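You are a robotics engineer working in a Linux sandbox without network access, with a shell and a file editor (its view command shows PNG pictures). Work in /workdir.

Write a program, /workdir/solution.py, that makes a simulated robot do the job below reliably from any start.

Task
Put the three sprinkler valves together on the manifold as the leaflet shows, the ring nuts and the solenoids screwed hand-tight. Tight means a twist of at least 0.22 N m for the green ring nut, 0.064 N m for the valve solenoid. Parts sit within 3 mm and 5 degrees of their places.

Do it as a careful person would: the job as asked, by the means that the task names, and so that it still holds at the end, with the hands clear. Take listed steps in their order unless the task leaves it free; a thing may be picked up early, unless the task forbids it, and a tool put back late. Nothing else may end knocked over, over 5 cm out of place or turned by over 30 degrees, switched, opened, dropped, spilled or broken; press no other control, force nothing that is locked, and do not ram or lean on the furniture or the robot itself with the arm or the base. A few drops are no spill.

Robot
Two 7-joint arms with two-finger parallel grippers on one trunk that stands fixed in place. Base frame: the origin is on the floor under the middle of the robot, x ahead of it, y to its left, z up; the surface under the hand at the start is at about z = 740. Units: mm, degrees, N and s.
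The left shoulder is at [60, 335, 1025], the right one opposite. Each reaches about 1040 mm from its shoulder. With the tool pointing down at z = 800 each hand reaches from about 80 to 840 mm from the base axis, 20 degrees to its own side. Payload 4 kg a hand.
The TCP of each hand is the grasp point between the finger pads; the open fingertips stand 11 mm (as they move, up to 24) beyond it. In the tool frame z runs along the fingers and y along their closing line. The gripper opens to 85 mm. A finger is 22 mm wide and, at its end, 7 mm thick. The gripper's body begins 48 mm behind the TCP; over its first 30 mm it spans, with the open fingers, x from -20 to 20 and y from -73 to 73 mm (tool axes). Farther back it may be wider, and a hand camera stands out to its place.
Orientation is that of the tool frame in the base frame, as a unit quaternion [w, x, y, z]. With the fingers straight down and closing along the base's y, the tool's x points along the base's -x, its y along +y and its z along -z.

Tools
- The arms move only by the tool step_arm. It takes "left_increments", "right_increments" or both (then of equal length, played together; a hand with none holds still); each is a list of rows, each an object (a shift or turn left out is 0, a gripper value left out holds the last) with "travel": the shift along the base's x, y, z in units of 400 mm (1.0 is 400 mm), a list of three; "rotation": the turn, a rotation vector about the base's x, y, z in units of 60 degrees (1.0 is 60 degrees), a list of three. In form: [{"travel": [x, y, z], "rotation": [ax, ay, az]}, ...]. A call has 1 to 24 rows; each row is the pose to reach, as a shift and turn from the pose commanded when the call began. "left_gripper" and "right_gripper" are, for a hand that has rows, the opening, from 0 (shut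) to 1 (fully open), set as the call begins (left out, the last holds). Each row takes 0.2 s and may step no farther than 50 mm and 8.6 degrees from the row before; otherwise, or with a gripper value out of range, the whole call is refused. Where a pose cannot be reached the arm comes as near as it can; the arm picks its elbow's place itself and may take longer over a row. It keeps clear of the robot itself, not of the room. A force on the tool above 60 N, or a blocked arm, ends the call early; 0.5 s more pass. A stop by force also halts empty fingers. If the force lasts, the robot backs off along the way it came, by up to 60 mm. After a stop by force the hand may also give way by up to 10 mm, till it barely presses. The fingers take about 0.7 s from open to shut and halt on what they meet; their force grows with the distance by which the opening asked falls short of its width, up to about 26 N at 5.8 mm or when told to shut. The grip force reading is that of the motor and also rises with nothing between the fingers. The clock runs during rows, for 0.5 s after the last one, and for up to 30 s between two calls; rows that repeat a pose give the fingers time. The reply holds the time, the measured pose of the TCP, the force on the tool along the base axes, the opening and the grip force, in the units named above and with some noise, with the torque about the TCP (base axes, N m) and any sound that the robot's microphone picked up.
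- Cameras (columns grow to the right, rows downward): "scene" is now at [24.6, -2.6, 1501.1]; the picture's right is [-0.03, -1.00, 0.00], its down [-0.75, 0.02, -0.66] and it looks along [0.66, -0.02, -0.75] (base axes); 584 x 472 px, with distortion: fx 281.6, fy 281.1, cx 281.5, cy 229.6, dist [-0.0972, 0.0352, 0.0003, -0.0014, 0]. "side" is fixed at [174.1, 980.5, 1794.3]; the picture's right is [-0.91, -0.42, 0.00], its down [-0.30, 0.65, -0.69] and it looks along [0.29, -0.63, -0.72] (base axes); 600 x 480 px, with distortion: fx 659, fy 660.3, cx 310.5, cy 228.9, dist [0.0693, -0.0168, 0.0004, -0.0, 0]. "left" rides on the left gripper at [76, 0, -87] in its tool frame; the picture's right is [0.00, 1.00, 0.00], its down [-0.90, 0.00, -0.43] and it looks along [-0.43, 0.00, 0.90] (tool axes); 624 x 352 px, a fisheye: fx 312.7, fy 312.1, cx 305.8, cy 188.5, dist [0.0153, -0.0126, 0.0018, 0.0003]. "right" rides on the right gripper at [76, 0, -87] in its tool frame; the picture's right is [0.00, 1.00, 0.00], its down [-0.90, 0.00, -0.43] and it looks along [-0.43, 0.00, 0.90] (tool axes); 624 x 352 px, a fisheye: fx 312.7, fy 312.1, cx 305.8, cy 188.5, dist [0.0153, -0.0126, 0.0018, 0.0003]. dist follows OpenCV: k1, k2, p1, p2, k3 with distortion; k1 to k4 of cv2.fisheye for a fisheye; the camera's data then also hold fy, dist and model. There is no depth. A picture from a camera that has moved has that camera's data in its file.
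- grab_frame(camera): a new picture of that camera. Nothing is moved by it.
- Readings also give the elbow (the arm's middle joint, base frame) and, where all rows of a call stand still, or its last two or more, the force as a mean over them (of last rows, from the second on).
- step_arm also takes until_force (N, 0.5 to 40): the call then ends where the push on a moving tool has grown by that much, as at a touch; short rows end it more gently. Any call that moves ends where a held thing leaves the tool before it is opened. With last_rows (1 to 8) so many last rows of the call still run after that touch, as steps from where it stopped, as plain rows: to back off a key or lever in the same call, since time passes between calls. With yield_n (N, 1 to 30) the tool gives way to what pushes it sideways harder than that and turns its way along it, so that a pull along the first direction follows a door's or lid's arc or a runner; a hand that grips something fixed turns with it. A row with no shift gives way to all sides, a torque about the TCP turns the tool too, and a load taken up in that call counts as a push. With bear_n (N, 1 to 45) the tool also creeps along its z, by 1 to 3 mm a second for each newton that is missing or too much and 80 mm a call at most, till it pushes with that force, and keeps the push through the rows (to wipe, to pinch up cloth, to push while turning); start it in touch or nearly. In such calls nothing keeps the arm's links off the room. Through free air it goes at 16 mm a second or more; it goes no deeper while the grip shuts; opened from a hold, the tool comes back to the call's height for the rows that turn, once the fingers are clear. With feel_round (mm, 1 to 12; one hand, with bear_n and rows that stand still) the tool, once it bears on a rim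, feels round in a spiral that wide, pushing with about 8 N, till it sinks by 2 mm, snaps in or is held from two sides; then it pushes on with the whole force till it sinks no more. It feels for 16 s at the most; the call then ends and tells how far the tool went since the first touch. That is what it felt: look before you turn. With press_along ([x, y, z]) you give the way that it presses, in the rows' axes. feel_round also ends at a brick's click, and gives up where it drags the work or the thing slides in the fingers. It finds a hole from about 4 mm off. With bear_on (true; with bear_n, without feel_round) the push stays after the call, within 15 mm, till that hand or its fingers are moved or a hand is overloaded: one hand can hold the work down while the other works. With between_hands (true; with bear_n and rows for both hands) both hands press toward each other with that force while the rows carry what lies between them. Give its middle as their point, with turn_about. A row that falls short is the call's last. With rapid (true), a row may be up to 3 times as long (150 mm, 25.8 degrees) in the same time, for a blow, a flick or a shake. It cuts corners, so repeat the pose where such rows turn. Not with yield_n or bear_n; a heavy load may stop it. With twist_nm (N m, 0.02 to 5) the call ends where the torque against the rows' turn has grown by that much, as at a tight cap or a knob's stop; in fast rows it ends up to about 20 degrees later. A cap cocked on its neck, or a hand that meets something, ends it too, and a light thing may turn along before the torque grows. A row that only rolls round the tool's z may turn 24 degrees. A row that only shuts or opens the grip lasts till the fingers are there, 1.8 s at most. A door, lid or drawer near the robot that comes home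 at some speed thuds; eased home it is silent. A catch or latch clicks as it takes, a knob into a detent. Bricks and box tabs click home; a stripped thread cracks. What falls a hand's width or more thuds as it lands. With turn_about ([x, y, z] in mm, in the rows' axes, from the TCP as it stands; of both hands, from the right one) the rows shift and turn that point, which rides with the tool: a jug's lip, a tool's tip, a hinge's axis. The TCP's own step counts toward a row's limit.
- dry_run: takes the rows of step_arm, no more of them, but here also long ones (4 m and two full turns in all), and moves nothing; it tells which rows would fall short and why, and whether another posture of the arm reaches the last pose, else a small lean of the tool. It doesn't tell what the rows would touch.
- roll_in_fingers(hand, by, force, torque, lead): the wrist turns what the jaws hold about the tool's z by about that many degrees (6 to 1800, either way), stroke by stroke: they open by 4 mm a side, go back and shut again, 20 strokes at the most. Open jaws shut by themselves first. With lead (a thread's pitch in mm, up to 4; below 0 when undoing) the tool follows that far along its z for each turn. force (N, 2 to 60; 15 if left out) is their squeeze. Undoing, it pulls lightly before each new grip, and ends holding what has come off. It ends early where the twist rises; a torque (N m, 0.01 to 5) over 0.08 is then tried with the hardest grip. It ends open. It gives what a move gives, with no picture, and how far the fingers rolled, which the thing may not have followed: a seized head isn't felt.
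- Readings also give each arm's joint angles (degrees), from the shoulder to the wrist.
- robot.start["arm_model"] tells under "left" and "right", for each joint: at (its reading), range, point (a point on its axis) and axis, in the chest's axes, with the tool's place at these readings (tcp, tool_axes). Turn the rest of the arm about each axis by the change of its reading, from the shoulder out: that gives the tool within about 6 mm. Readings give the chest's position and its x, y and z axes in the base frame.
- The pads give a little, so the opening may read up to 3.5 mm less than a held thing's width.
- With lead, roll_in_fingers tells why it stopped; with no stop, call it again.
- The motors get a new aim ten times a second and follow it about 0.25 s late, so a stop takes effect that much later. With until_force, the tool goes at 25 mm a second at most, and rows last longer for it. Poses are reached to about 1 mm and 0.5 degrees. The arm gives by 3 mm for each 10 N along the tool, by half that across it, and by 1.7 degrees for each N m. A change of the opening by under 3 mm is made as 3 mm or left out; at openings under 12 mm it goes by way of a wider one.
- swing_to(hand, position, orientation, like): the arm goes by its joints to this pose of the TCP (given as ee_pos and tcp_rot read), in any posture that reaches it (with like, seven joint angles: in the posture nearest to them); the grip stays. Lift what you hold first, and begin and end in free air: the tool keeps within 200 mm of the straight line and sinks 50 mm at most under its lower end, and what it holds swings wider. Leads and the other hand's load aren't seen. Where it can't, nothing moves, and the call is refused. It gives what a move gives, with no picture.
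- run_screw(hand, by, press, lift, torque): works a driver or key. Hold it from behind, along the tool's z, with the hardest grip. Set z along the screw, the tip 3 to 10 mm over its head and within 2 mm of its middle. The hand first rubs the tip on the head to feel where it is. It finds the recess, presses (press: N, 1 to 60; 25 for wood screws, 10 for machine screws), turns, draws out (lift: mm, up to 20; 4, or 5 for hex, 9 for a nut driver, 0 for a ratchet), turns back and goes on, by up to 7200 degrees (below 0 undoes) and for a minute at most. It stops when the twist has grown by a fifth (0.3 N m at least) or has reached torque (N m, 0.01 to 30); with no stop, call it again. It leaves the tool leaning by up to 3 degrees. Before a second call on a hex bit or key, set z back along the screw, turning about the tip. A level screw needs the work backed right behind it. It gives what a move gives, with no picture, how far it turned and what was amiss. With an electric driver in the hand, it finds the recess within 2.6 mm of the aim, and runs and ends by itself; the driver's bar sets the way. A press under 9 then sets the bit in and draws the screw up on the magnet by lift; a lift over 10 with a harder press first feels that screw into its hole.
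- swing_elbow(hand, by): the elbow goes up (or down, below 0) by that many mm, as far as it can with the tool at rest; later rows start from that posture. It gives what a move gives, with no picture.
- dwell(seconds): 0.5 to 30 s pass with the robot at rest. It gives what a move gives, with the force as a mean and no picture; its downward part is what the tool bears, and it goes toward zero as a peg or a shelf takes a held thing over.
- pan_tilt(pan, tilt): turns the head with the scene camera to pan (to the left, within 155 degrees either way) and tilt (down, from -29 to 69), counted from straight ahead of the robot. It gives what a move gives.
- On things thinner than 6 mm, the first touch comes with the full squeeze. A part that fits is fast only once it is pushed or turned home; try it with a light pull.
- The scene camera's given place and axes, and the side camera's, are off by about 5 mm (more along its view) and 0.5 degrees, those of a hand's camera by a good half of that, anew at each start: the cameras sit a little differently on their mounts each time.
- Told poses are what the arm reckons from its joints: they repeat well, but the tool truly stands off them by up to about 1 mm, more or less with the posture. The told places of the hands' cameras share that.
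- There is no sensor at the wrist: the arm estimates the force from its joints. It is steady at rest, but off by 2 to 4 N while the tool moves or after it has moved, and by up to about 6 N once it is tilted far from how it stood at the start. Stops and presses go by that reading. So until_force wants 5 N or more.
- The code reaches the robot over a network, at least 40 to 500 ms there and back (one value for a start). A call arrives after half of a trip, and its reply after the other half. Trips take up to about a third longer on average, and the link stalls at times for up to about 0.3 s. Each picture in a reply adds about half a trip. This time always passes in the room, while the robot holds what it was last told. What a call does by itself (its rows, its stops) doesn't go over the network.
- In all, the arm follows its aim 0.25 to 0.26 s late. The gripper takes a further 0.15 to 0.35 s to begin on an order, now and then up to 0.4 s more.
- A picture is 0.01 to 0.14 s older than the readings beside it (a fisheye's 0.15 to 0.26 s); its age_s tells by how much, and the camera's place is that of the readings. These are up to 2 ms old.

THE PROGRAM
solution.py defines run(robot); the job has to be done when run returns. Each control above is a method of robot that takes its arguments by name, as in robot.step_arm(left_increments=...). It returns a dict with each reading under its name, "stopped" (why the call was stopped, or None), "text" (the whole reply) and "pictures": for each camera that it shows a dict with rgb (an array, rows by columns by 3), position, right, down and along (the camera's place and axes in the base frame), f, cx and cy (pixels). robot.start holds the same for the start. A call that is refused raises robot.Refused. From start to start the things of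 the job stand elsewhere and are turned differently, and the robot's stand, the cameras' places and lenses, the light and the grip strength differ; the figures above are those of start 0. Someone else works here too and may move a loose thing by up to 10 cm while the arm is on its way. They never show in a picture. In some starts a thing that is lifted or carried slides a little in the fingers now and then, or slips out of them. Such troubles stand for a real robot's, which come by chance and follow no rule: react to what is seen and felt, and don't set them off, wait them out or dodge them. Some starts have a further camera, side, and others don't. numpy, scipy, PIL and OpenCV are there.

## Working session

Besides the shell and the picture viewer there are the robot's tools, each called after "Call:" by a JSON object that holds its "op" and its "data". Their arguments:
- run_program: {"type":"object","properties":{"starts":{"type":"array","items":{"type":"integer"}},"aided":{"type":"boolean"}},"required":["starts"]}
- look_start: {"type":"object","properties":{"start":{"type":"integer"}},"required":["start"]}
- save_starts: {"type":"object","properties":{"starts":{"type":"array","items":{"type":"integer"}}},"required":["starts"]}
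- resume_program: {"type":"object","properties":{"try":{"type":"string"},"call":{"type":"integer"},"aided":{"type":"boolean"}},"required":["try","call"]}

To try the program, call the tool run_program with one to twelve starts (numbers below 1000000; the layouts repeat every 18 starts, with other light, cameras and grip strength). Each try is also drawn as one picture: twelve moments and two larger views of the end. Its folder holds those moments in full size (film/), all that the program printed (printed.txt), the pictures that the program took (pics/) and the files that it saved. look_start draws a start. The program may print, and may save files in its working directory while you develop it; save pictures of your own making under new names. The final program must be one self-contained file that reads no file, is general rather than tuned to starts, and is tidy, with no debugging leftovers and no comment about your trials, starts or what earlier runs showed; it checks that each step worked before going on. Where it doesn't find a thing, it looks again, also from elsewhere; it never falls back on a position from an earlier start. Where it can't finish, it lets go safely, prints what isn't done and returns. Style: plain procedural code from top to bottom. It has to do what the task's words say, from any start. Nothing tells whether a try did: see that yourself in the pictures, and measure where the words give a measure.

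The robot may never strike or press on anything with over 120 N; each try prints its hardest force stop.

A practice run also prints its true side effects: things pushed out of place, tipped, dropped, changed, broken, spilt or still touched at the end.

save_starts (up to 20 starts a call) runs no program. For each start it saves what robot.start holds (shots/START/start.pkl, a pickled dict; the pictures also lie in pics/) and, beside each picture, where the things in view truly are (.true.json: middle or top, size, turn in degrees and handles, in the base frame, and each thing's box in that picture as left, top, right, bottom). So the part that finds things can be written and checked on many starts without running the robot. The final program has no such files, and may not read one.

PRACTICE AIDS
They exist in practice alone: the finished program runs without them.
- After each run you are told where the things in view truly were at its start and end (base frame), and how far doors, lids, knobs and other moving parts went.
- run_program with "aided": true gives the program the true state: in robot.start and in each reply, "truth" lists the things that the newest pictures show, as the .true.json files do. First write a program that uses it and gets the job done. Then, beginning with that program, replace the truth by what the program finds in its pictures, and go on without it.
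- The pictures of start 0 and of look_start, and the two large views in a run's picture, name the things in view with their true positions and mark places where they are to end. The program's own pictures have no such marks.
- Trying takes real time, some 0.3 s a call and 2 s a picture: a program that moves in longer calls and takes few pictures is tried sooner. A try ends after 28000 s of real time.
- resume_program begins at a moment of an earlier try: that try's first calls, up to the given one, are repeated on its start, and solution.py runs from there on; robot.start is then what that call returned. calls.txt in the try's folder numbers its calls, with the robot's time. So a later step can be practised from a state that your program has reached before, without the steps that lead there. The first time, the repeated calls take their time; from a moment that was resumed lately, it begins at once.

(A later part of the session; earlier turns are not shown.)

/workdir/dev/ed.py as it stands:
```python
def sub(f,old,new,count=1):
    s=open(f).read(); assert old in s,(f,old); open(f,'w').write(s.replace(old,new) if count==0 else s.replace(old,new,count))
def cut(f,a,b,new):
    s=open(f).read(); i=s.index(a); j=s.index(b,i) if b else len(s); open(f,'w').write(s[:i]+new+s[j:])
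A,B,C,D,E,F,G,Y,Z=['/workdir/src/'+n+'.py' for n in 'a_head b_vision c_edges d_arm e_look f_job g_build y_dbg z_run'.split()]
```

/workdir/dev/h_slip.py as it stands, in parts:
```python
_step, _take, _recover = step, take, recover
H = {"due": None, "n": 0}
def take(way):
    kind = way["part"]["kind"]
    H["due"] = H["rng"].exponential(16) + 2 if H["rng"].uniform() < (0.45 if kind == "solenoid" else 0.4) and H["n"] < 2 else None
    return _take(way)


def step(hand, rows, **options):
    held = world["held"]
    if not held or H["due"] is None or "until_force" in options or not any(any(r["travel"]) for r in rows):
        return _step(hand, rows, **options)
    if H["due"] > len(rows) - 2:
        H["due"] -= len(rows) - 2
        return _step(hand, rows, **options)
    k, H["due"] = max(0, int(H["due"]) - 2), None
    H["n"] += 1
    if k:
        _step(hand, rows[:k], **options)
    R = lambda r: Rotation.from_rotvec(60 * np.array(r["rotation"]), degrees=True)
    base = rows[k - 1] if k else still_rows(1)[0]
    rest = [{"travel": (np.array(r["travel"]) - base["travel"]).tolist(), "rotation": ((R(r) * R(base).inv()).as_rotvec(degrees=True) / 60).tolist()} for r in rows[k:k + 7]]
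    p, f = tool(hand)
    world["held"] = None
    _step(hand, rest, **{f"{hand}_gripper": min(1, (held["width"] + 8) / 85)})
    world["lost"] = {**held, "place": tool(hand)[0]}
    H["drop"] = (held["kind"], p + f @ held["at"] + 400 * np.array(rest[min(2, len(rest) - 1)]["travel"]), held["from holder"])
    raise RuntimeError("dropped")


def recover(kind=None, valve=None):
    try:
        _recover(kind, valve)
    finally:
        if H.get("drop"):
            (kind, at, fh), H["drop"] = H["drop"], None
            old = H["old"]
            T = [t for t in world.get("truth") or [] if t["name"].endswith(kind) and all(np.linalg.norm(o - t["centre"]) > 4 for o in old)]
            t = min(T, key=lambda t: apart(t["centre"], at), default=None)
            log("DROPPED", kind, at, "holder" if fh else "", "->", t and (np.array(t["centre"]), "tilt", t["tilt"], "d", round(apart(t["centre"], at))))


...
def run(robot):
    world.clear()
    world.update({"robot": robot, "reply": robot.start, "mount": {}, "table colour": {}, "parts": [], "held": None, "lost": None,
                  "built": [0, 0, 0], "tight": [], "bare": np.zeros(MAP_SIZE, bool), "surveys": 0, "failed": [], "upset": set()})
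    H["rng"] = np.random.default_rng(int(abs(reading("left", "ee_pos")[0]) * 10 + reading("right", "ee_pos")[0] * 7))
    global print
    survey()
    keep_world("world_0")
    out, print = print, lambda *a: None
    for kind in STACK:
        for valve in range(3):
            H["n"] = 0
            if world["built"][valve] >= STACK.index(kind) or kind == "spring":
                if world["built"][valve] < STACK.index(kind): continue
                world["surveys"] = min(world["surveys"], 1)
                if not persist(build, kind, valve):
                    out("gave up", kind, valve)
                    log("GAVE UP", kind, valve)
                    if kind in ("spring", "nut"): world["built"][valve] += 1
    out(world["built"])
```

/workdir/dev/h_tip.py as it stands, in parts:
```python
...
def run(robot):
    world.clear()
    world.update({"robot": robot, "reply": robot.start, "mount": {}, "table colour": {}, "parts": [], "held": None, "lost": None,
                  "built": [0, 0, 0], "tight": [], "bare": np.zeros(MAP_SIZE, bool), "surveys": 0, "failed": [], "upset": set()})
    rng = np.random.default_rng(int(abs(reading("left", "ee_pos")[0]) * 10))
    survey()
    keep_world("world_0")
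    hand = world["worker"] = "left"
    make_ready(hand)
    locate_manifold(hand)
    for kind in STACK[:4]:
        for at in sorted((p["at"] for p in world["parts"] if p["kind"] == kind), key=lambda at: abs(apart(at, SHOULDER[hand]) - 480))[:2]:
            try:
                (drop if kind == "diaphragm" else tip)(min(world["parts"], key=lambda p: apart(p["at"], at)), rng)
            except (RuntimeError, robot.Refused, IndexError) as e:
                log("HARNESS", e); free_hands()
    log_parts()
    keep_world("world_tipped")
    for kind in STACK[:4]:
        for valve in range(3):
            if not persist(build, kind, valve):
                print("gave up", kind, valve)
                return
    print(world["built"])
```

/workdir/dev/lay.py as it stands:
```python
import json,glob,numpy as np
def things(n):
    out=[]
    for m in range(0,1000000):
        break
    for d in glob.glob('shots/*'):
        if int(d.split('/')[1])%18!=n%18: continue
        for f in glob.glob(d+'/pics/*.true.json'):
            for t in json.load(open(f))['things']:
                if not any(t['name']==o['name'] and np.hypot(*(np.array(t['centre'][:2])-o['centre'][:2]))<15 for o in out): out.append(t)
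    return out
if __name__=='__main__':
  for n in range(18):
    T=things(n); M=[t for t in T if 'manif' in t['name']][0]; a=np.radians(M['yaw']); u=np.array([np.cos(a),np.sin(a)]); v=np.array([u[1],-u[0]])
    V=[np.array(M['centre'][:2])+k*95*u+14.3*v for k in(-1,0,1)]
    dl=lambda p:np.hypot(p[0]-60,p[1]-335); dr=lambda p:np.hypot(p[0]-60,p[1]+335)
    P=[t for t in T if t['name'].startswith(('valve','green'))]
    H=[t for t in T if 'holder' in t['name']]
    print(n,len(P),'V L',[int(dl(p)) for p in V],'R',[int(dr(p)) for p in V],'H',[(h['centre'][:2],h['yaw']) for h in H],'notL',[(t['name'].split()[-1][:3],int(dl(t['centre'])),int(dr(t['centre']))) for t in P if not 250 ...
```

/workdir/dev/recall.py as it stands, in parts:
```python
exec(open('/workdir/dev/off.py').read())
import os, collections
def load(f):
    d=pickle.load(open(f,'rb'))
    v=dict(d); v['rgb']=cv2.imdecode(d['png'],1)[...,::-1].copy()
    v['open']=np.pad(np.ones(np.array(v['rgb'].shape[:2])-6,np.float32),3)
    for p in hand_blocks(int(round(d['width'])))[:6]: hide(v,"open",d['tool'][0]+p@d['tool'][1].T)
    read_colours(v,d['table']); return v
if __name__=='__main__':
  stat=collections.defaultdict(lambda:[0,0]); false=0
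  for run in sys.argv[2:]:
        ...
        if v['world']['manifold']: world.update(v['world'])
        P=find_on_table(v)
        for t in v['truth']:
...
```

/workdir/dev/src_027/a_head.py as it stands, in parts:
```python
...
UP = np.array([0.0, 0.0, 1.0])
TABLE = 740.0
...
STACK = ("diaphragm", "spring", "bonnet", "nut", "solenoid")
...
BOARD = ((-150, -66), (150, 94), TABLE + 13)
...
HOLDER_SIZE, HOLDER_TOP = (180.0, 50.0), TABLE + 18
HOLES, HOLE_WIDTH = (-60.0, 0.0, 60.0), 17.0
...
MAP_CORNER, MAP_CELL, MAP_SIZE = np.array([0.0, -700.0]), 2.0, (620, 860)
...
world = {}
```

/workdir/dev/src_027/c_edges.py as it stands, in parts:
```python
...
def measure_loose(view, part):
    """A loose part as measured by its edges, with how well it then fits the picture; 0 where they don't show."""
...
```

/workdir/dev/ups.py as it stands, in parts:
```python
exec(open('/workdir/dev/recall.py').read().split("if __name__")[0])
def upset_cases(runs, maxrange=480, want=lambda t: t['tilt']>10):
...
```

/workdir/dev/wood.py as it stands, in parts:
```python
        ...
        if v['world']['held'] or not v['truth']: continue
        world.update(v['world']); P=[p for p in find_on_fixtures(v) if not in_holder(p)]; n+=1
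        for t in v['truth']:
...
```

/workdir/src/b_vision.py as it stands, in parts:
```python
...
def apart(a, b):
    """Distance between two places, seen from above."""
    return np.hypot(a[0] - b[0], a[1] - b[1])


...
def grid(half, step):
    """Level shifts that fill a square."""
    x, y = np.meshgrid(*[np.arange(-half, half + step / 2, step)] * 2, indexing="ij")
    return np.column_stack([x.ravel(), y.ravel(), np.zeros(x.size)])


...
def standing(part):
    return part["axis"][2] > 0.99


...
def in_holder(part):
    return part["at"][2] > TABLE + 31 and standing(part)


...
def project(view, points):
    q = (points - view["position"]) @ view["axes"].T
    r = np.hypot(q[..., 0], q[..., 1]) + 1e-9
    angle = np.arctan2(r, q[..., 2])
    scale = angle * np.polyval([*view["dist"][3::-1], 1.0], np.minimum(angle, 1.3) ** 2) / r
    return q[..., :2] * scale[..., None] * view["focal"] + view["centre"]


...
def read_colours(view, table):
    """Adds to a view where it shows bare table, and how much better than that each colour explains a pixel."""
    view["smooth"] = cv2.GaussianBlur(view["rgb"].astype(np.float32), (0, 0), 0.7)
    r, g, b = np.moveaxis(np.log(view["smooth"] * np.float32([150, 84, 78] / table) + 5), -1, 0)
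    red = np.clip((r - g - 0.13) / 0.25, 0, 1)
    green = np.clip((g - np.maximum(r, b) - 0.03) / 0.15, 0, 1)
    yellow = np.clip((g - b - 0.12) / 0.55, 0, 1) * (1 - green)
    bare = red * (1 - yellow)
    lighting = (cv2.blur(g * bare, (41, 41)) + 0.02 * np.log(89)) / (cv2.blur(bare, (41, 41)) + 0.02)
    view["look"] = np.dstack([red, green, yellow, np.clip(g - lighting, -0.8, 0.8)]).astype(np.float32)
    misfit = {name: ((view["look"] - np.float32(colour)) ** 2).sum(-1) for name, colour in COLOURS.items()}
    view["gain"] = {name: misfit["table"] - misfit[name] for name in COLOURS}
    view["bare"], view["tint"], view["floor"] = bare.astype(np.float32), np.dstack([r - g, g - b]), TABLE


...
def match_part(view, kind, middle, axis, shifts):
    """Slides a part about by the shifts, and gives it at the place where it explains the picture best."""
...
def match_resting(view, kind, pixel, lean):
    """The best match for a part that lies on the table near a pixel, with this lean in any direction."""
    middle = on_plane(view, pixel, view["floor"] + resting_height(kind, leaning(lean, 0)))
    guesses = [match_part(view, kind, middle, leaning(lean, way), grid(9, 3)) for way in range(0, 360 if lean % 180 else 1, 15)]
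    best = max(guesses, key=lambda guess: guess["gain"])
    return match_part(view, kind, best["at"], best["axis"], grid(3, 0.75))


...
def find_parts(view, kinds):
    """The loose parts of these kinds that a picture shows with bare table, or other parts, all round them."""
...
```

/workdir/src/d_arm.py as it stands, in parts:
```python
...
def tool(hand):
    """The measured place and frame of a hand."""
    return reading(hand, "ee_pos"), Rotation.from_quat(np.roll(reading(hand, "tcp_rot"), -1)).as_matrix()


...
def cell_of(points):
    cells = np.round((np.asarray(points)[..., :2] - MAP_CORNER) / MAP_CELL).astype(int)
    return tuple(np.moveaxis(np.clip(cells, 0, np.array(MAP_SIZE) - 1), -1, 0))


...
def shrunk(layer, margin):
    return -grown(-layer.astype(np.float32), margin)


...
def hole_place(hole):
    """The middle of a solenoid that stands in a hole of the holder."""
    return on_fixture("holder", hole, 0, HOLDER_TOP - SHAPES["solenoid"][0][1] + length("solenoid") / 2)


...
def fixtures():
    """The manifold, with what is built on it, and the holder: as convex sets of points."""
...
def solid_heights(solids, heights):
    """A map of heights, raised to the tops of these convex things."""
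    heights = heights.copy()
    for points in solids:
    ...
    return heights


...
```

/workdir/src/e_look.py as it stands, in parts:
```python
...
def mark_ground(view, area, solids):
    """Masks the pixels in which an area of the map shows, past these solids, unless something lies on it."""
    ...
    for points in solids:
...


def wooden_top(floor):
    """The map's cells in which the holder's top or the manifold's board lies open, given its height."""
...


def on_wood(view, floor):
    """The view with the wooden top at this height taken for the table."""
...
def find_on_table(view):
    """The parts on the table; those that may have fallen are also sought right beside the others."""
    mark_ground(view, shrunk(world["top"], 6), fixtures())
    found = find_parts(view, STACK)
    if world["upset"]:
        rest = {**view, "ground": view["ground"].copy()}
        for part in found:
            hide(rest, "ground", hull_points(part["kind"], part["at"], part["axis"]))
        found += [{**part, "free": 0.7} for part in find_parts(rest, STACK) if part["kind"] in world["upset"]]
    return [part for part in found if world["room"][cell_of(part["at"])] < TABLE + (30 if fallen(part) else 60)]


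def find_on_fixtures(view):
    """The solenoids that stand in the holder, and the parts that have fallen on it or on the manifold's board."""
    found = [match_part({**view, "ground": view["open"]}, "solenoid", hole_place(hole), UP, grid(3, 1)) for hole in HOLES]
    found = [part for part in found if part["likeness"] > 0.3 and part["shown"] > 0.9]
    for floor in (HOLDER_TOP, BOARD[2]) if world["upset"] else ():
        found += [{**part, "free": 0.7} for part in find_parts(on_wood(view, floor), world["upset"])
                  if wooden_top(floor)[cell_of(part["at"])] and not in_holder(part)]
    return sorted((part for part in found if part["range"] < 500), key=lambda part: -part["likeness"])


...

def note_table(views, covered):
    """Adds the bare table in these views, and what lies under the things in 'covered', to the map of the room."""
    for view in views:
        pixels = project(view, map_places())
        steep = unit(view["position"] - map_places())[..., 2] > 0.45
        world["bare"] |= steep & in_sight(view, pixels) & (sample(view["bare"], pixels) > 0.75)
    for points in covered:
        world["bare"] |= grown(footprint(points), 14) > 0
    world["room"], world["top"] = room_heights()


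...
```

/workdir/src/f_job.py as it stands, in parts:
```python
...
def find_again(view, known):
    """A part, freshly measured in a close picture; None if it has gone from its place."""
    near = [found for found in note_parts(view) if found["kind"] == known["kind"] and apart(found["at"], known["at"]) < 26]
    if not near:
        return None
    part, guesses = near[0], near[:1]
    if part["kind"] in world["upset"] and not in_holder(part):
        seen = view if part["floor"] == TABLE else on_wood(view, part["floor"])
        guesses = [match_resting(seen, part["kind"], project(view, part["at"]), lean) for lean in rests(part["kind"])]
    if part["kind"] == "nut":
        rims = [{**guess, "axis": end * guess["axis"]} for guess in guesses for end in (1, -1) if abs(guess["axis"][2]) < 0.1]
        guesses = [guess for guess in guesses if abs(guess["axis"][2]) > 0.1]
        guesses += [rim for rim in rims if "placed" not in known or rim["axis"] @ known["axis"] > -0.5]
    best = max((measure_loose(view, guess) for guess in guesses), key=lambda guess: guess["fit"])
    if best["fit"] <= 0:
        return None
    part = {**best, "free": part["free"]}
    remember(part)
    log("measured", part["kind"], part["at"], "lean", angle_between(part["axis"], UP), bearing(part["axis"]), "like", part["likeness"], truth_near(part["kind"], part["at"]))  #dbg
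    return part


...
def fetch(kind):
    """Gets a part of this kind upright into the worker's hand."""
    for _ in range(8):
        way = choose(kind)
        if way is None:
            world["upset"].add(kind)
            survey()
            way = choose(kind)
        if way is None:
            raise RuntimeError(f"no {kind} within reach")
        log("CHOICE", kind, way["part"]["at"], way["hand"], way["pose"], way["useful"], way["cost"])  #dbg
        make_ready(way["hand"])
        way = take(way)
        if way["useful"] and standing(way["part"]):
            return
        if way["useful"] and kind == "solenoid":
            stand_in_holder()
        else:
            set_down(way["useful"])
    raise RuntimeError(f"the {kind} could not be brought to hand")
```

View /workdir/dev/m1.png

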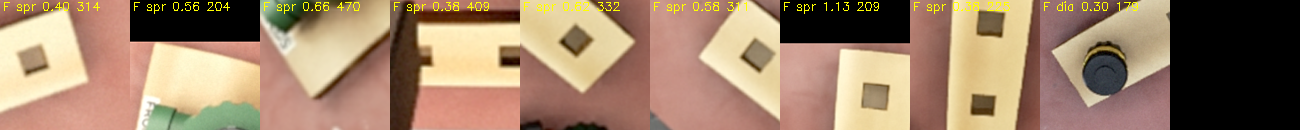

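```bash
cd /workdir; python3 - <<'E'
exec(open('/workdir/dev/ed.py').read())
sub(B,'np.dstack([r - g, g - b])','np.dstack([(r - g) / 2, g - b])')
cut(E,'def find_on_fixtures(view):','def note_table(','''def find_in_holder(view):
    found = [match_part({**view, "ground": view["open"]}, "solenoid", hole_place(hole), UP, grid(3, 1)) for hole in HOLES]
    return [part for part in found if part["likeness"] > 0.3 and part["shown"] > 0.9 and part["range"] < 500]


def missing(kind):
    """Whether the valves need more parts of a kind than are known to be on the table or in the holder."""
    known = sum(part["kind"] == kind and part["floor"] == TABLE for part in world["parts"])
    return known < sum(count <= STACK.index(kind) for count in world["built"])


def find_on_wood(view):
    """Missing parts that have fallen on the holder or on the manifold's board."""
    kinds = [kind for kind in world["upset"] if missing(kind)]
    found = [part for floor in (HOLDER_TOP, BOARD[2]) if kinds for part in find_parts(on_wood(view, floor), kinds)]
    return [{**part, "free": 0.7} for part in found if wooden_top(part["floor"])[cell_of(part["at"])] and part["range"] < 500]


def remember(part):
    world["parts"] = [known for known in world["parts"] if apart(known["at"], part["at"]) >= 26] + [part]


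def note_parts(view):
    """Brings the list of loose parts up to date with a picture; gives those that it shows."""
    def trust(part):
        return part["shown"] ** 4 / max(part["range"], 260)

    def gone(part):
        there = match_part(view, part["kind"], part["at"], part["axis"], grid(0, 1))
        return there["shown"] > 0.9 and there["bare"] > 0.85 and there["range"] < 1.2 * max(part["range"], 400)

    found = []
    for find in (find_on_table, find_in_holder, find_on_wood):
        for part in find(view):
            if all(apart(part["at"], known["at"]) > 25 for known in found):
                found.append(part)
                if all(1.1 * trust(part) > trust(known) for known in world["parts"] if apart(known["at"], part["at"]) < 26):
                    remember(part)
        world["parts"] = [part for part in world["parts"] if (not gone(part) if part["floor"] == TABLE else missing(part["kind"]))]
    return found


''')
sub(F,'''        if way is None:
            world["upset"].add(kind)''','''        if way is None or way["part"]["floor"] > TABLE:
            world["upset"].add(kind)''')
sub('/workdir/dev/wood.py','P=[p for p in find_on_fixtures(v) if not in_holder(p)]','world["parts"]=[]; world["built"]=list(world["built"]); missing=lambda k: True; Hh=find_in_holder(v); P=[p for p in find_on_wood(v) if all(apart(p["at"],h["at"])>25 for h in Hh)]')
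E
python3 dev/wood.py 1 "solenoid" 027_start119;  timeout 300 python3 dev/wood.py 3 "diaphragm spring bonnet nut solenoid" '027_start12[0-8]' | tail -3
cat > /tmp/w.py <<'E'
exec(open('/workdir/dev/ups.py').read().split("\nif __name__")[0])
log=lambda *a:None
out=[]
for R in sorted(glob.glob('/workdir/runs/027_start1[12]*')):
    world.clear(); world.update(pickle.load(open(R+'/world_0.pkl','rb'))); world['upset']={'solenoid'}
    for f in sorted(glob.glob(R+'/view*.pkl')):
        d=pickle.load(open(f,'rb'))
        if d['world']['held'] or not any(in_holder(p) and np.linalg.norm(d['position']-p['at'])<200 for p in d['world']['parts']): continue
        v=load(f); world.update(v['world'])
        for p in find_in_holder(v):
            q=match_resting(on_wood(v,HOLDER_TOP),'solenoid',project(v,p['at']),90)
            out.append((p['likeness'],q['likeness'],measure_loose(v,p)['fit'],measure_loose(v,q)['fit']))
out=np.array(out); np.set_printoptions(precision=2); print(len(out),out.min(0),np.median(out,0),out.max(0),np.sort(out[:,3]/out[:,2])[-5:],np.sort(out[:,1]/out[:,0])[-5:])
E
python3 /tmp/w.py
```

```text
027_start119/view087.pkl solenoid 90 [-0.3  2.2  0. ] 0.73 343
027_start119/view090.pkl solenoid 90 [1.6 1.3 0. ] 0.5 381
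027_start119/view091.pkl solenoid 90 [ 4.2 -1.3  0. ] 0.39 440
027_start119/view096.pkl solenoid 90 [2.8 1.3 0. ] 0.53 374
027_start119/view102.pkl solenoid 90 [2.2 1.2 0. ] 0.54 374
82 views 26 s {('solenoid', 'hit'): 5, ('solenoid', 'miss'): 1}
164 views 87 s {('spring', 'false', 758.0): 5, ('spring', 'false', 753.0): 1}
30 [  0.38  -0.12  67.21 -14.96] [ 0.6  -0.03 93.41  0.  ] [  0.79   0.05 138.12   5.7 ] [0.01 0.02 0.02 0.02 0.05] [0.03 0.03 0.03 0.08 0.13]
```

```bash
cd /workdir; python3 - <<'E'
exec(open('/workdir/dev/ed.py').read())
sub(B,'return part["at"][2] > TABLE + 31 and standing(part)','return part["floor"] == TABLE and part["at"][2] > TABLE + 31')
sub(E,'''    mark_ground(view, shrunk(world["top"], 6), fixtures())
    found = find_parts(view, STACK)''','''    found = find_parts(view, STACK)''')
sub(E,'''    found = []
    for find in''','''    mark_ground(view, shrunk(world["top"], 6), fixtures())
    world["parts"], found = [part for part in world["parts"] if not gone(part)], []
    for find in''')
sub(E,'''        world["parts"] = [part for part in world["parts"] if (not gone(part) if part["floor"] == TABLE else missing(part["kind"]))]
''','''    world["parts"] = [part for part in world["parts"] if part["floor"] == TABLE or missing(part["kind"])]
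''')
sub(E,'''    return [{**part, "free": 0.7} for part in found if wooden_top(part["floor"])[cell_of(part["at"])] and part["range"] < 500]
''','''    return [{**part, "free": 0.7} for part in found if wooden_top(part["floor"])[cell_of(part["at"])] and part["range"] < 500
            and not (part["kind"] == "solenoid" and standing(part))]
''')
sub(F,'''    if part["kind"] in world["upset"] and not in_holder(part):
''','''    if part["kind"] in world["upset"] and in_holder(part):
        guesses.append(match_resting(on_wood(view, HOLDER_TOP), part["kind"], project(view, part["at"]), 90))
    elif part["kind"] in world["upset"]:
''')
sub('/workdir/dev/recall.py','P=find_on_table(v)','mark_ground(v, shrunk(world["top"], 6), fixtures()); P=find_on_table(v)')
sub('/workdir/dev/recall.py','''read_colours(v,d['table']); return v''','''read_colours(v,d['table'])
    for p in d['world']['parts'] or []: p.setdefault('floor',TABLE)
    return v''')
E
sed -n 60,90p dev/fake.py
```

```text
def survey():
    if 'manifold' not in world:
        world['holder'],world['manifold']=[dict(d) for d in H[N]]
        M=[t for t in lay.things(N) if 'manif' in t['name']][0]; m=world['manifold']; at=at_height(M['centre'],0)-14.3*heading(M['yaw']+90); world['holder']['at']=world['holder']['at']+0.7*(at-m['at']); m.update(at=at,yaw=M['yaw'])
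        for t in lay.things(N):
            kind=t['name'].split()[-1]
            if kind in STACK: world['parts'].append({'kind':kind,'at':np.array(t['centre']),'axis':heading(t['yaw']+rng.choice([90,-90])) if kind=='solenoid' else UP,'likeness':1,'range':400,'shown':1,'free':1})
    _survey()
for N in eval(sys.argv[1]):
    rng=np.random.default_rng(N); stat=[]; t0=time.time()
    fk=Fake(pickle.load(open(f'/workdir/shots/{N%18}/start.pkl','rb'))); N%=18
    try: run(fk)
    except Exception: traceback.print_exc(limit=-3)
    print(N,'sim',round(fk.r['clock']),'cpu',round(time.time()-t0),' '.join(stat),flush=True)
```

```bash
cd /workdir; python3 - <<'E'
exec(open('/workdir/dev/ed.py').read())
h='/workdir/dev/h_slip.py'
sub(h,'''    return _take(way)
''','''    H["wood"] = H["rng"].uniform() < 0.55
    return _take(way)
''')
sub(h,'''    if H["due"] > len(rows) - 2:
''','''    if H["wood"]:
        p, f = tool(hand)
        over = solid_heights(fixtures(), np.zeros(MAP_SIZE)) > 0
        ks = [k for k, r in enumerate(rows[:-2]) if over[cell_of(p + f @ held["at"] + 400 * np.array(r["travel"]))]]
        if not ks or H["rng"].uniform() < 0.4:
            return _step(hand, rows, **options)
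        H["due"] = int(H["rng"].choice(ks))
    if H["due"] > len(rows) - 2:
''')
sub(h,'''    global print
''','')
sub(h,'''    out, print = print, lambda *a: None
''','')
sub(h,'''                    out("gave up", kind, valve)
''','')
sub(h,'''    out(world["built"])''','''    print(world["built"])''')
sub(h,'''"d", round(apart(t["centre"], at))))''','''"d", round(apart(t["centre"], at)), "over", solid_heights(fixtures(), np.zeros(MAP_SIZE))[cell_of(t["centre"])]))''')
sub(h,'old = H["old"]','old = H.get("old", [])')
f='/workdir/dev/fake.py'
sub(f,"'likeness':1,'range':400","'floor':TABLE,'likeness':1,'range':400")
sub(f,'for N in eval(sys.argv[1]):','import os\nif os.environ.get("HARNESS"): exec(open(os.environ["HARNESS"]).read())\nfor N in eval(sys.argv[1]):')
E
export OMP_NUM_THREADS=1; (HARNESS=dev/h_slip.py timeout 500 python3 dev/fake.py "[1]" 2>&1 | cut -c1-200 | uniq | tail -12) & (timeout 500 python3 dev/fake.py "[10,11]" 2>&1 | cut -c1-200| tail -5); wait
```

```text
Traceback (most recent call last):
  File "/workdir/dev/fake.py", line 73, in <module>
    try: run(fk)
         ~~~^^^^
  File "<string>", line 81, in run
  File "/workdir/dev/fake.py", line 62, in survey
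    world['holder'],world['manifold']=[dict(d) for d in H[N]]
                                                        ~^^^
KeyError: 1
1 sim 0 cpu 0 
All three valves are built, and their ring nuts and solenoids are tight.
10 sim 1460 cpu 101 diaL sprL bonL nutL solL*[8] solL-45[9] H159 solL diaL diaL sprL sprL bonL bonR* bonL nutL nutR*12 nutL solL*[8] solL-38[9] H164 solL solR*[9] solR-45[10] H216 solL
All three valves are built, and their ring nuts and solenoids are tight.
11 sim 1547 cpu 89 diaL sprL bonL nutL solL33[10] H328 solL diaL diaL*-22 diaL sprL sprL*-12 sprL bonR* bonL bonR*-12 bonL nutR* nutL nutR* nutL solL25 H327 solL solR*-15[10] solL-38[9] H158 solL
```

```bash
cd /workdir; sed -i 's/\bH\b\[/HS[/g; s/\bH\b\.get/HS.get/g; s/^H = /HS = /' dev/h_slip.py; export OMP_NUM_THREADS=1; HARNESS=dev/h_slip.py timeout 500 python3 dev/fake.py "[1]" 2>&1 | cut -c1-200 | uniq | tail -12
```

```text
TROUBLE dropped
TROUBLE no diaphragm within reach
Giving up: no diaphragm within reach
TROUBLE dropped
TROUBLE no nut within reach
Giving up: no nut within reach
TROUBLE dropped
[5, 5, 0]
1 sim 984 cpu 113 diaL diaL diaL sprL sprL sprL bonL bonL nutL nutL nutR* nutL solL* solL-45[10] H165 solL solL*15 solR-45[10] H140 solR*20[5] solL-45[10] H193 solL
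```

```bash
cd /workdir; cat src/*.py dev/h_slip.py > solution.py; python3 -m py_compile solution.py
```

```text
(no output)
```

Call:
{"op": "run_program", "data": {"starts": [126,129,131,132,135,137,140,143], "aided": true}}

```text
start 126: the program ran to its end; ended at 1803 s after 1123 calls; force stops 0; side effects: none; picture: runs/028_start126/film.png
truly, at the start (base frame, mm): sprinkler manifold middle [551.0, 62.0, 773.0], turned 92.0 degrees; valve diaphragm middle [514.0, 290.0, 753.0], turned -30.0 degrees; valve spring middle [590.0, 322.0, 749.0], turned -148.0 degrees; valve bonnet middle [345.0, -60.0, 756.0], turned -176.0 degrees; valve diaphragm middle [781.0, 388.0, 753.0], turned 146.0 degrees; valve spring middle [430.0, 165.0, 749.0], turned 166.0 degrees; valve bonnet middle [403.0, -154.0, 756.0], turned -100.0 degrees; valve diaphragm middle [678.0, 109.0, 753.0], turned -14.0 degrees; valve spring middle [656.0, 330.0, 749.0], turned 119.0 degrees; valve bonnet middle [587.0, -146.0, 756.0], turned 110.0 degrees; green ring nut middle [500.0, -233.0, 749.0], turned 78.0 degrees; valve solenoid middle [461.0, -151.0, 754.0], turned -124.0 degrees; green ring nut middle [413.0, -340.0, 749.0], turned 122.0 degrees; valve solenoid middle [404.0, 223.0, 754.0], turned -44.0 degrees; green ring nut middle [636.0, -281.0, 749.0], turned -90.0 degrees; valve solenoid middle [330.0, 359.0, 754.0], turned -30.0 degrees
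truly, at the end (base frame, mm): sprinkler manifold middle [551.0, 63.0, 773.0], turned 92.0 degrees; valve diaphragm middle [566.0, 64.0, 800.0], turned -60.0 degrees; valve bonnet middle [539.0, 4.0, 770.0], turned 7.0 degrees; valve diaphragm middle [562.0, 159.0, 800.0], turned 117.0 degrees; valve spring middle [565.0, 63.0, 808.0], turned 167.0 degrees; valve bonnet middle [569.0, -31.0, 816.0], turned -86.0 degrees; valve diaphragm middle [569.0, -31.0, 800.0], turned -30.0 degrees; valve bonnet middle [533.0, 28.0, 792.0], turned 92.0 degrees; green ring nut middle [570.0, -31.0, 812.0], turned 34.0 degrees; valve solenoid middle [569.0, -31.0, 853.0], turned -124.0 degrees; green ring nut middle [388.0, -145.0, 749.0], turned 151.0 degrees; valve solenoid middle [425.0, 27.0, 763.0], turned -134.0 degrees; green ring nut middle [636.0, -281.0, 749.0], turned -90.0 degrees; valve solenoid middle [298.0, 426.0, 754.0], turned -146.0 degrees; solenoid holder middle [364.0, 100.0, 749.0], turned -91.0 degrees; leaflet middle [848.0, 28.0, 873.0], turned -93.0 degrees
Giving up: no spring within reach
Giving up: no bonnet within reach
Giving up: no bonnet within reach
[5, 2, 2]

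start 129: the program ran to its end; ended at 1986 s after 1136 calls; force stops 0; side effects: valve solenoid is still touched; picture: runs/028_start129/film.png
truly, at the start (base frame, mm): sprinkler manifold middle [465.0, 151.0, 773.0], turned -98.0 degrees; valve diaphragm middle [544.0, 523.0, 753.0], turned -91.0 degrees; valve spring middle [599.0, 224.0, 749.0], turned 53.0 degrees; valve bonnet middle [322.0, -214.0, 756.0], turned 89.0 degrees; valve diaphragm middle [370.0, 473.0, 753.0], turned -98.0 degrees; valve spring middle [355.0, 395.0, 749.0], turned 178.0 degrees; valve bonnet middle [323.0, -325.0, 756.0], turned 84.0 degrees; valve diaphragm middle [576.0, 388.0, 753.0], turned -55.0 degrees; valve spring middle [511.0, 430.0, 749.0], turned 14.0 degrees; valve bonnet middle [520.0, -132.0, 756.0], turned -95.0 degrees; green ring nut middle [428.0, -139.0, 749.0], turned -58.0 degrees; valve solenoid middle [218.0, 304.0, 754.0], turned 34.0 degrees; green ring nut middle [302.0, -127.0, 749.0], turned -57.0 degrees; valve solenoid middle [205.0, -131.0, 754.0], turned 176.0 degrees; green ring nut middle [559.0, -247.0, 749.0], turned 146.0 degrees; valve solenoid middle [315.0, 333.0, 754.0], turned -6.0 degrees
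truly, at the end (base frame, mm): sprinkler manifold middle [467.0, 153.0, 773.0], turned -98.0 degrees; valve diaphragm middle [438.0, 61.0, 800.0], turned 177.0 degrees; valve spring middle [438.0, 62.0, 808.0], turned 114.0 degrees; valve bonnet middle [438.0, 62.0, 816.0], turned 133.0 degrees; valve diaphragm middle [452.0, 156.0, 800.0], turned 109.0 degrees; valve spring middle [466.0, 250.0, 808.0], turned 106.0 degrees; valve bonnet middle [452.0, 155.0, 816.0], turned 129.0 degrees; valve diaphragm middle [466.0, 250.0, 800.0], turned -85.0 degrees; valve spring middle [452.0, 156.0, 808.0], turned -14.0 degrees; valve bonnet middle [466.0, 250.0, 816.0], turned -51.0 degrees; green ring nut middle [466.0, 249.0, 812.0], turned -11.0 degrees; valve solenoid middle [452.0, 155.0, 853.0], turned -22.0 degrees; green ring nut middle [452.0, 155.0, 812.0], turned 98.0 degrees; valve solenoid middle [163.0, 141.0, 753.0], turned -149.0 degrees; green ring nut middle [438.0, 61.0, 812.0], turned -37.0 degrees; valve solenoid middle [466.0, 250.0, 853.0], turned 88.0 degrees
Giving up: no solenoid within reach
[5, 5, 4]

start 131: the program ran to its end; ended at 1379 s after 778 calls; force stops 0; side effects: none; picture: runs/028_start131/film.png
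truly, at the start (base frame, mm): sprinkler manifold middle [430.0, 250.0, 773.0], turned -90.0 degrees; valve diaphragm middle [306.0, 432.0, 753.0], turned 106.0 degrees; valve spring middle [218.0, 419.0, 749.0], turned -4.0 degrees; valve bonnet middle [373.0, 46.0, 756.0], turned -5.0 degrees; valve diaphragm middle [502.0, 460.0, 753.0], turned -31.0 degrees; valve spring middle [550.0, 297.0, 749.0], turned -81.0 degrees; valve bonnet middle [593.0, 226.0, 756.0], turned 46.0 degrees; valve diaphragm middle [522.0, 571.0, 753.0], turned 38.0 degrees; valve spring middle [423.0, 434.0, 749.0], turned 85.0 degrees; valve bonnet middle [577.0, 87.0, 756.0], turned -120.0 degrees; green ring nut middle [531.0, -8.0, 749.0], turned -31.0 degrees; valve solenoid middle [362.0, 588.0, 754.0], turned 39.0 degrees; green ring nut middle [303.0, -54.0, 749.0], turned -55.0 degrees; valve solenoid middle [243.0, 177.0, 754.0], turned -50.0 degrees; green ring nut middle [421.0, -92.0, 749.0], turned -120.0 degrees; valve solenoid middle [215.0, 42.0, 754.0], turned 141.0 degrees
truly, at the end (base frame, mm): sprinkler manifold middle [430.0, 249.0, 773.0], turned -90.0 degrees; valve diaphragm middle [380.0, 309.0, 765.0], turned 24.0 degrees; valve spring middle [218.0, 419.0, 749.0], turned -4.0 degrees; valve bonnet middle [415.0, 344.0, 816.0], turned 24.0 degrees; valve diaphragm middle [415.0, 249.0, 800.0], turned -77.0 degrees; valve spring middle [416.0, 344.0, 808.0], turned -80.0 degrees; valve bonnet middle [415.0, 249.0, 816.0], turned 31.0 degrees; valve diaphragm middle [415.0, 344.0, 800.0], turned 7.0 degrees; valve spring middle [416.0, 249.0, 808.0], turned 42.0 degrees; valve bonnet middle [577.0, 87.0, 756.0], turned -120.0 degrees; green ring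 nut middle [415.0, 249.0, 812.0], turned -16.0 degrees; valve solenoid middle [287.0, 479.0, 754.0], turned -66.0 degrees; green ring nut middle [374.0, 297.0, 769.0], turned -20.0 degrees; valve solenoid middle [415.0, 344.0, 853.0], turned -114.0 degrees; green ring nut middle [415.0, 344.0, 812.0], turned -78.0 degrees; valve solenoid middle [415.0, 249.0, 853.0], turned -64.0 degrees
Giving up: no diaphragm within reach
[5, 5, 0]

start 132: the program ran to its end; ended at 1777 s after 922 calls; force stops 0; side effects: valve solenoid on the floor; picture: runs/028_start132/film.png
truly, at the start (base frame, mm): sprinkler manifold middle [607.0, 245.0, 773.0], turned 77.0 degrees; valve diaphragm middle [633.0, 593.0, 753.0], turned 66.0 degrees; valve spring middle [460.0, 600.0, 749.0], turned 164.0 degrees; valve bonnet middle [552.0, 4.0, 756.0], turned 92.0 degrees; valve diaphragm middle [457.0, 461.0, 753.0], turned -170.0 degrees; valve spring middle [724.0, 503.0, 749.0], turned -124.0 degrees; valve bonnet middle [646.0, 3.0, 756.0], turned -59.0 degrees; valve diaphragm middle [550.0, 487.0, 753.0], turned -98.0 degrees; valve spring middle [697.0, 461.0, 749.0], turned 39.0 degrees; valve bonnet middle [391.0, 77.0, 756.0], turned -54.0 degrees; green ring nut middle [472.0, -12.0, 749.0], turned -63.0 degrees; valve solenoid middle [380.0, 416.0, 754.0], turned 14.0 degrees; green ring nut middle [516.0, -179.0, 749.0], turned -22.0 degrees; valve solenoid middle [404.0, 580.0, 754.0], turned -46.0 degrees; green ring nut middle [620.0, -89.0, 749.0], turned 77.0 degrees; valve solenoid middle [351.0, 290.0, 754.0], turned 178.0 degrees
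truly, at the end (base frame, mm): sprinkler manifold middle [608.0, 246.0, 773.0], turned 77.0 degrees; valve diaphragm middle [622.0, 242.0, 800.0], turned 35.0 degrees; valve spring middle [623.0, 241.0, 808.0], turned 122.0 degrees; valve bonnet middle [623.0, 243.0, 816.0], turned 117.0 degrees; valve diaphragm middle [601.0, 150.0, 800.0], turned 169.0 degrees; valve spring middle [600.0, 149.0, 808.0], turned -154.0 degrees; valve bonnet middle [601.0, 150.0, 816.0], turned -44.0 degrees; valve diaphragm middle [644.0, 335.0, 800.0], turned -30.0 degrees; valve spring middle [594.0, 187.0, 761.0], turned -160.0 degrees; valve bonnet middle [644.0, 335.0, 816.0], turned -24.0 degrees; green ring nut middle [622.0, 243.0, 812.0], turned -32.0 degrees; valve solenoid middle [601.0, 150.0, 853.0], turned -102.0 degrees; green ring nut middle [644.0, 335.0, 812.0], turned 94.0 degrees; valve solenoid middle [623.0, 243.0, 853.0], turned -90.0 degrees; green ring nut middle [601.0, 150.0, 812.0], turned 93.0 degrees; valve solenoid middle [131.0, 527.0, 14.0], turned -86.0 degrees
Giving up: no spring within reach
Giving up: no solenoid within reach
[5, 5, 4]

start 135: the program ran to its end; ended at 2943 s after 1549 calls; force stops 0; side effects: valve solenoid on the floor; picture: runs/028_start135/film.png
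truly, at the start (base frame, mm): sprinkler manifold middle [571.0, 20.0, 773.0], turned -89.0 degrees; valve diaphragm middle [509.0, 361.0, 753.0], turned 31.0 degrees; valve spring middle [643.0, 294.0, 749.0], turned -17.0 degrees; valve bonnet middle [314.0, -101.0, 756.0], turned -112.0 degrees; valve diaphragm middle [438.0, -10.0, 753.0], turned 32.0 degrees; valve spring middle [429.0, 111.0, 749.0], turned 172.0 degrees; valve bonnet middle [295.0, -384.0, 756.0], turned -122.0 degrees; valve diaphragm middle [608.0, 367.0, 753.0], turned 56.0 degrees; valve spring middle [532.0, 225.0, 749.0], turned -32.0 degrees; valve bonnet middle [633.0, -192.0, 756.0], turned 110.0 degrees; green ring nut middle [390.0, -311.0, 749.0], turned -159.0 degrees; valve solenoid middle [280.0, 265.0, 754.0], turned 45.0 degrees; green ring nut middle [477.0, -326.0, 749.0], turned 172.0 degrees; valve solenoid middle [266.0, 167.0, 754.0], turned 16.0 degrees; green ring nut middle [415.0, -122.0, 749.0], turned -54.0 degrees; valve solenoid middle [354.0, -236.0, 754.0], turned -159.0 degrees
truly, at the end (base frame, mm): sprinkler manifold middle [571.0, 17.0, 773.0], turned -88.0 degrees; valve diaphragm middle [559.0, -78.0, 800.0], turned -179.0 degrees; valve spring middle [556.0, 16.0, 808.0], turned -45.0 degrees; valve bonnet middle [553.0, 111.0, 816.0], turned -81.0 degrees; valve diaphragm middle [553.0, 112.0, 800.0], turned 47.0 degrees; valve spring middle [559.0, -78.0, 808.0], turned 173.0 degrees; valve bonnet middle [557.0, 16.0, 816.0], turned -46.0 degrees; valve diaphragm middle [557.0, 16.0, 800.0], turned 11.0 degrees; valve spring middle [553.0, 111.0, 808.0], turned -45.0 degrees; valve bonnet middle [560.0, -78.0, 816.0], turned 162.0 degrees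; green ring nut middle [477.0, -36.0, 757.0], turned -170.0 degrees; valve solenoid middle [307.0, 3.0, 24.0], turned 160.0 degrees; green ring nut middle [556.0, 17.0, 812.0], turned -143.0 degrees; valve solenoid middle [557.0, 16.0, 853.0], turned 66.0 degrees; green ring nut middle [553.0, 112.0, 812.0], turned -39.0 degrees; valve solenoid middle [553.0, 111.0, 853.0], turned 32.0 degrees
Giving up: no nut within reach
Giving up: no solenoid within reach
[5, 5, 4]

start 137: the program ran to its end; ended at 3227 s after 1692 calls; force stops 0; side effects: valve solenoid on the floor; picture: runs/028_start137/film.png
truly, at the start (base frame, mm): sprinkler manifold middle [635.0, 76.0, 773.0], turned -90.0 degrees; valve diaphragm middle [516.0, 374.0, 753.0], turned -128.0 degrees; valve spring middle [522.0, 145.0, 749.0], turned 71.0 degrees; valve bonnet middle [497.0, -120.0, 756.0], turned 64.0 degrees; valve diaphragm middle [871.0, 364.0, 753.0], turned -5.0 degrees; valve spring middle [641.0, 284.0, 749.0], turned -156.0 degrees; valve bonnet middle [579.0, -161.0, 756.0], turned -50.0 degrees; valve diaphragm middle [595.0, 487.0, 753.0], turned 79.0 degrees; valve spring middle [763.0, 174.0, 749.0], turned 82.0 degrees; valve bonnet middle [760.0, -152.0, 756.0], turned 158.0 degrees; green ring nut middle [454.0, -210.0, 749.0], turned 19.0 degrees; valve solenoid middle [455.0, 368.0, 754.0], turned 12.0 degrees; green ring nut middle [495.0, -346.0, 749.0], turned 15.0 degrees; valve solenoid middle [550.0, 292.0, 754.0], turned 180.0 degrees; green ring nut middle [593.0, -269.0, 749.0], turned 72.0 degrees; valve solenoid middle [762.0, -43.0, 754.0], turned -92.0 degrees
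truly, at the end (base frame, mm): sprinkler manifold middle [636.0, 76.0, 773.0], turned -90.0 degrees; valve diaphragm middle [621.0, 171.0, 800.0], turned -162.0 degrees; valve spring middle [620.0, 77.0, 808.0], turned 71.0 degrees; valve bonnet middle [621.0, 171.0, 816.0], turned 96.0 degrees; valve diaphragm middle [620.0, -19.0, 800.0], turned -37.0 degrees; valve spring middle [621.0, 171.0, 808.0], turned -161.0 degrees; valve bonnet middle [621.0, 77.0, 816.0], turned -21.0 degrees; valve diaphragm middle [620.0, 76.0, 800.0], turned -156.0 degrees; valve spring middle [620.0, -18.0, 808.0], turned 35.0 degrees; valve bonnet middle [621.0, -19.0, 816.0], turned 173.0 degrees; green ring nut middle [621.0, -19.0, 812.0], turned 66.0 degrees; valve solenoid middle [758.0, 392.0, 14.0], turned -36.0 degrees; green ring nut middle [620.0, 171.0, 812.0], turned 75.0 degrees; valve solenoid middle [621.0, 77.0, 853.0], turned -178.0 degrees; green ring nut middle [621.0, 76.0, 812.0], turned 102.0 degrees; valve solenoid middle [621.0, 171.0, 853.0], turned -34.0 degrees
Giving up: the nut is not where it was seen
Giving up: no nut within reach
Giving up: no solenoid within reach
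[5, 5, 4]

start 140: the program ran to its end; ended at 2116 s after 1076 calls; force stops 0; side effects: none; picture: runs/028_start140/film.png
truly, at the start (base frame, mm): sprinkler manifold middle [651.0, 49.0, 773.0], turned -103.0 degrees; valve diaphragm middle [695.0, 346.0, 753.0], turned -115.0 degrees; valve spring middle [521.0, 283.0, 749.0], turned -173.0 degrees; valve bonnet middle [498.0, -54.0, 756.0], turned 96.0 degrees; valve diaphragm middle [759.0, 260.0, 753.0], turned 65.0 degrees; valve spring middle [603.0, 400.0, 749.0], turned -6.0 degrees; valve bonnet middle [728.0, -199.0, 756.0], turned -149.0 degrees; valve diaphragm middle [576.0, 276.0, 753.0], turned 174.0 degrees; valve spring middle [787.0, 413.0, 749.0], turned 143.0 degrees; valve bonnet middle [650.0, -168.0, 756.0], turned -35.0 degrees; green ring nut middle [541.0, -202.0, 749.0], turned -60.0 degrees; valve solenoid middle [556.0, 484.0, 754.0], turned 167.0 degrees; green ring nut middle [420.0, -47.0, 749.0], turned -96.0 degrees; valve solenoid middle [454.0, 418.0, 754.0], turned 55.0 degrees; green ring nut middle [429.0, -151.0, 749.0], turned 89.0 degrees; valve solenoid middle [401.0, 0.0, 754.0], turned 57.0 degrees
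truly, at the end (base frame, mm): sprinkler manifold middle [651.0, 50.0, 773.0], turned -103.0 degrees; valve diaphragm middle [658.0, 146.0, 800.0], turned -130.0 degrees; valve spring middle [603.0, 87.0, 761.0], turned -178.0 degrees; valve bonnet middle [658.0, 147.0, 816.0], turned 132.0 degrees; valve diaphragm middle [637.0, 53.0, 800.0], turned 51.0 degrees; valve spring middle [659.0, 146.0, 808.0], turned -36.0 degrees; valve bonnet middle [637.0, 53.0, 816.0], turned -119.0 degrees; valve diaphragm middle [616.0, -39.0, 800.0], turned 144.0 degrees; valve spring middle [637.0, 53.0, 808.0], turned 97.0 degrees; valve bonnet middle [616.0, -40.0, 816.0], turned 163.0 degrees; green ring nut middle [637.0, 53.0, 812.0], turned -75.0 degrees; valve solenoid middle [658.0, 147.0, 853.0], turned 119.0 degrees; green ring nut middle [567.0, 19.0, 761.0], turned 83.0 degrees; valve solenoid middle [522.0, 86.0, 754.0], turned 29.0 degrees; green ring nut middle [658.0, 146.0, 812.0], turned 89.0 degrees; valve solenoid middle [637.0, 53.0, 853.0], turned -92.0 degrees
Giving up: no spring within reach
Giving up: no nut within reach
Giving up: no solenoid within reach
[5, 5, 4]

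start 143: the program ran to its end; ended at 2257 s after 1394 calls; force stops 0; side effects: none; picture: runs/028_start143/film.png
truly, at the start (base frame, mm): sprinkler manifold middle [520.0, 265.0, 773.0], turned 110.0 degrees; valve diaphragm middle [400.0, 572.0, 753.0], turned 78.0 degrees; valve spring middle [288.0, 458.0, 749.0], turned -167.0 degrees; valve bonnet middle [418.0, -262.0, 756.0], turned -163.0 degrees; valve diaphragm middle [510.0, 479.0, 753.0], turned 29.0 degrees; valve spring middle [292.0, 371.0, 749.0], turned 158.0 degrees; valve bonnet middle [340.0, 48.0, 756.0], turned 67.0 degrees; valve diaphragm middle [655.0, 484.0, 753.0], turned -135.0 degrees; valve spring middle [340.0, 456.0, 749.0], turned 0.0 degrees; valve bonnet middle [571.0, 33.0, 756.0], turned -72.0 degrees; green ring nut middle [493.0, -167.0, 749.0], turned 173.0 degrees; valve solenoid middle [273.0, -59.0, 754.0], turned 19.0 degrees; green ring nut middle [461.0, 34.0, 749.0], turned 165.0 degrees; valve solenoid middle [257.0, 58.0, 754.0], turned 161.0 degrees; green ring nut middle [600.0, -79.0, 749.0], turned 4.0 degrees; valve solenoid middle [431.0, -90.0, 754.0], turned -66.0 degrees
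truly, at the end (base frame, mm): sprinkler manifold middle [520.0, 266.0, 773.0], turned 110.0 degrees; valve diaphragm middle [501.0, 360.0, 800.0], turned -23.0 degrees; valve spring middle [498.0, 284.0, 761.0], turned 54.0 degrees; valve bonnet middle [501.0, 360.0, 816.0], turned -88.0 degrees; valve diaphragm middle [567.0, 182.0, 800.0], turned -16.0 degrees; valve spring middle [473.0, 317.0, 761.0], turned -138.0 degrees; valve bonnet middle [534.0, 271.0, 816.0], turned 111.0 degrees; valve spring middle [567.0, 182.0, 808.0], turned -23.0 degrees; valve bonnet middle [567.0, 182.0, 816.0], turned -57.0 degrees; green ring nut middle [533.0, 271.0, 830.0], turned -112.0 degrees; valve solenoid middle [534.0, 271.0, 853.0], turned -14.0 degrees; green ring nut middle [534.0, 271.0, 812.0], turned -165.0 degrees; valve solenoid middle [567.0, 182.0, 853.0], turned -92.0 degrees; green ring nut middle [567.0, 182.0, 812.0], turned 33.0 degrees; valve solenoid middle [501.0, 360.0, 853.0], turned -14.0 degrees; leaflet middle [794.0, 199.0, 873.0], turned -96.0 degrees
Giving up: no spring within reach
Giving up: no spring within reach
Giving up: no nut within reach
Giving up: no nut within reach
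[5, 5, 5]
```

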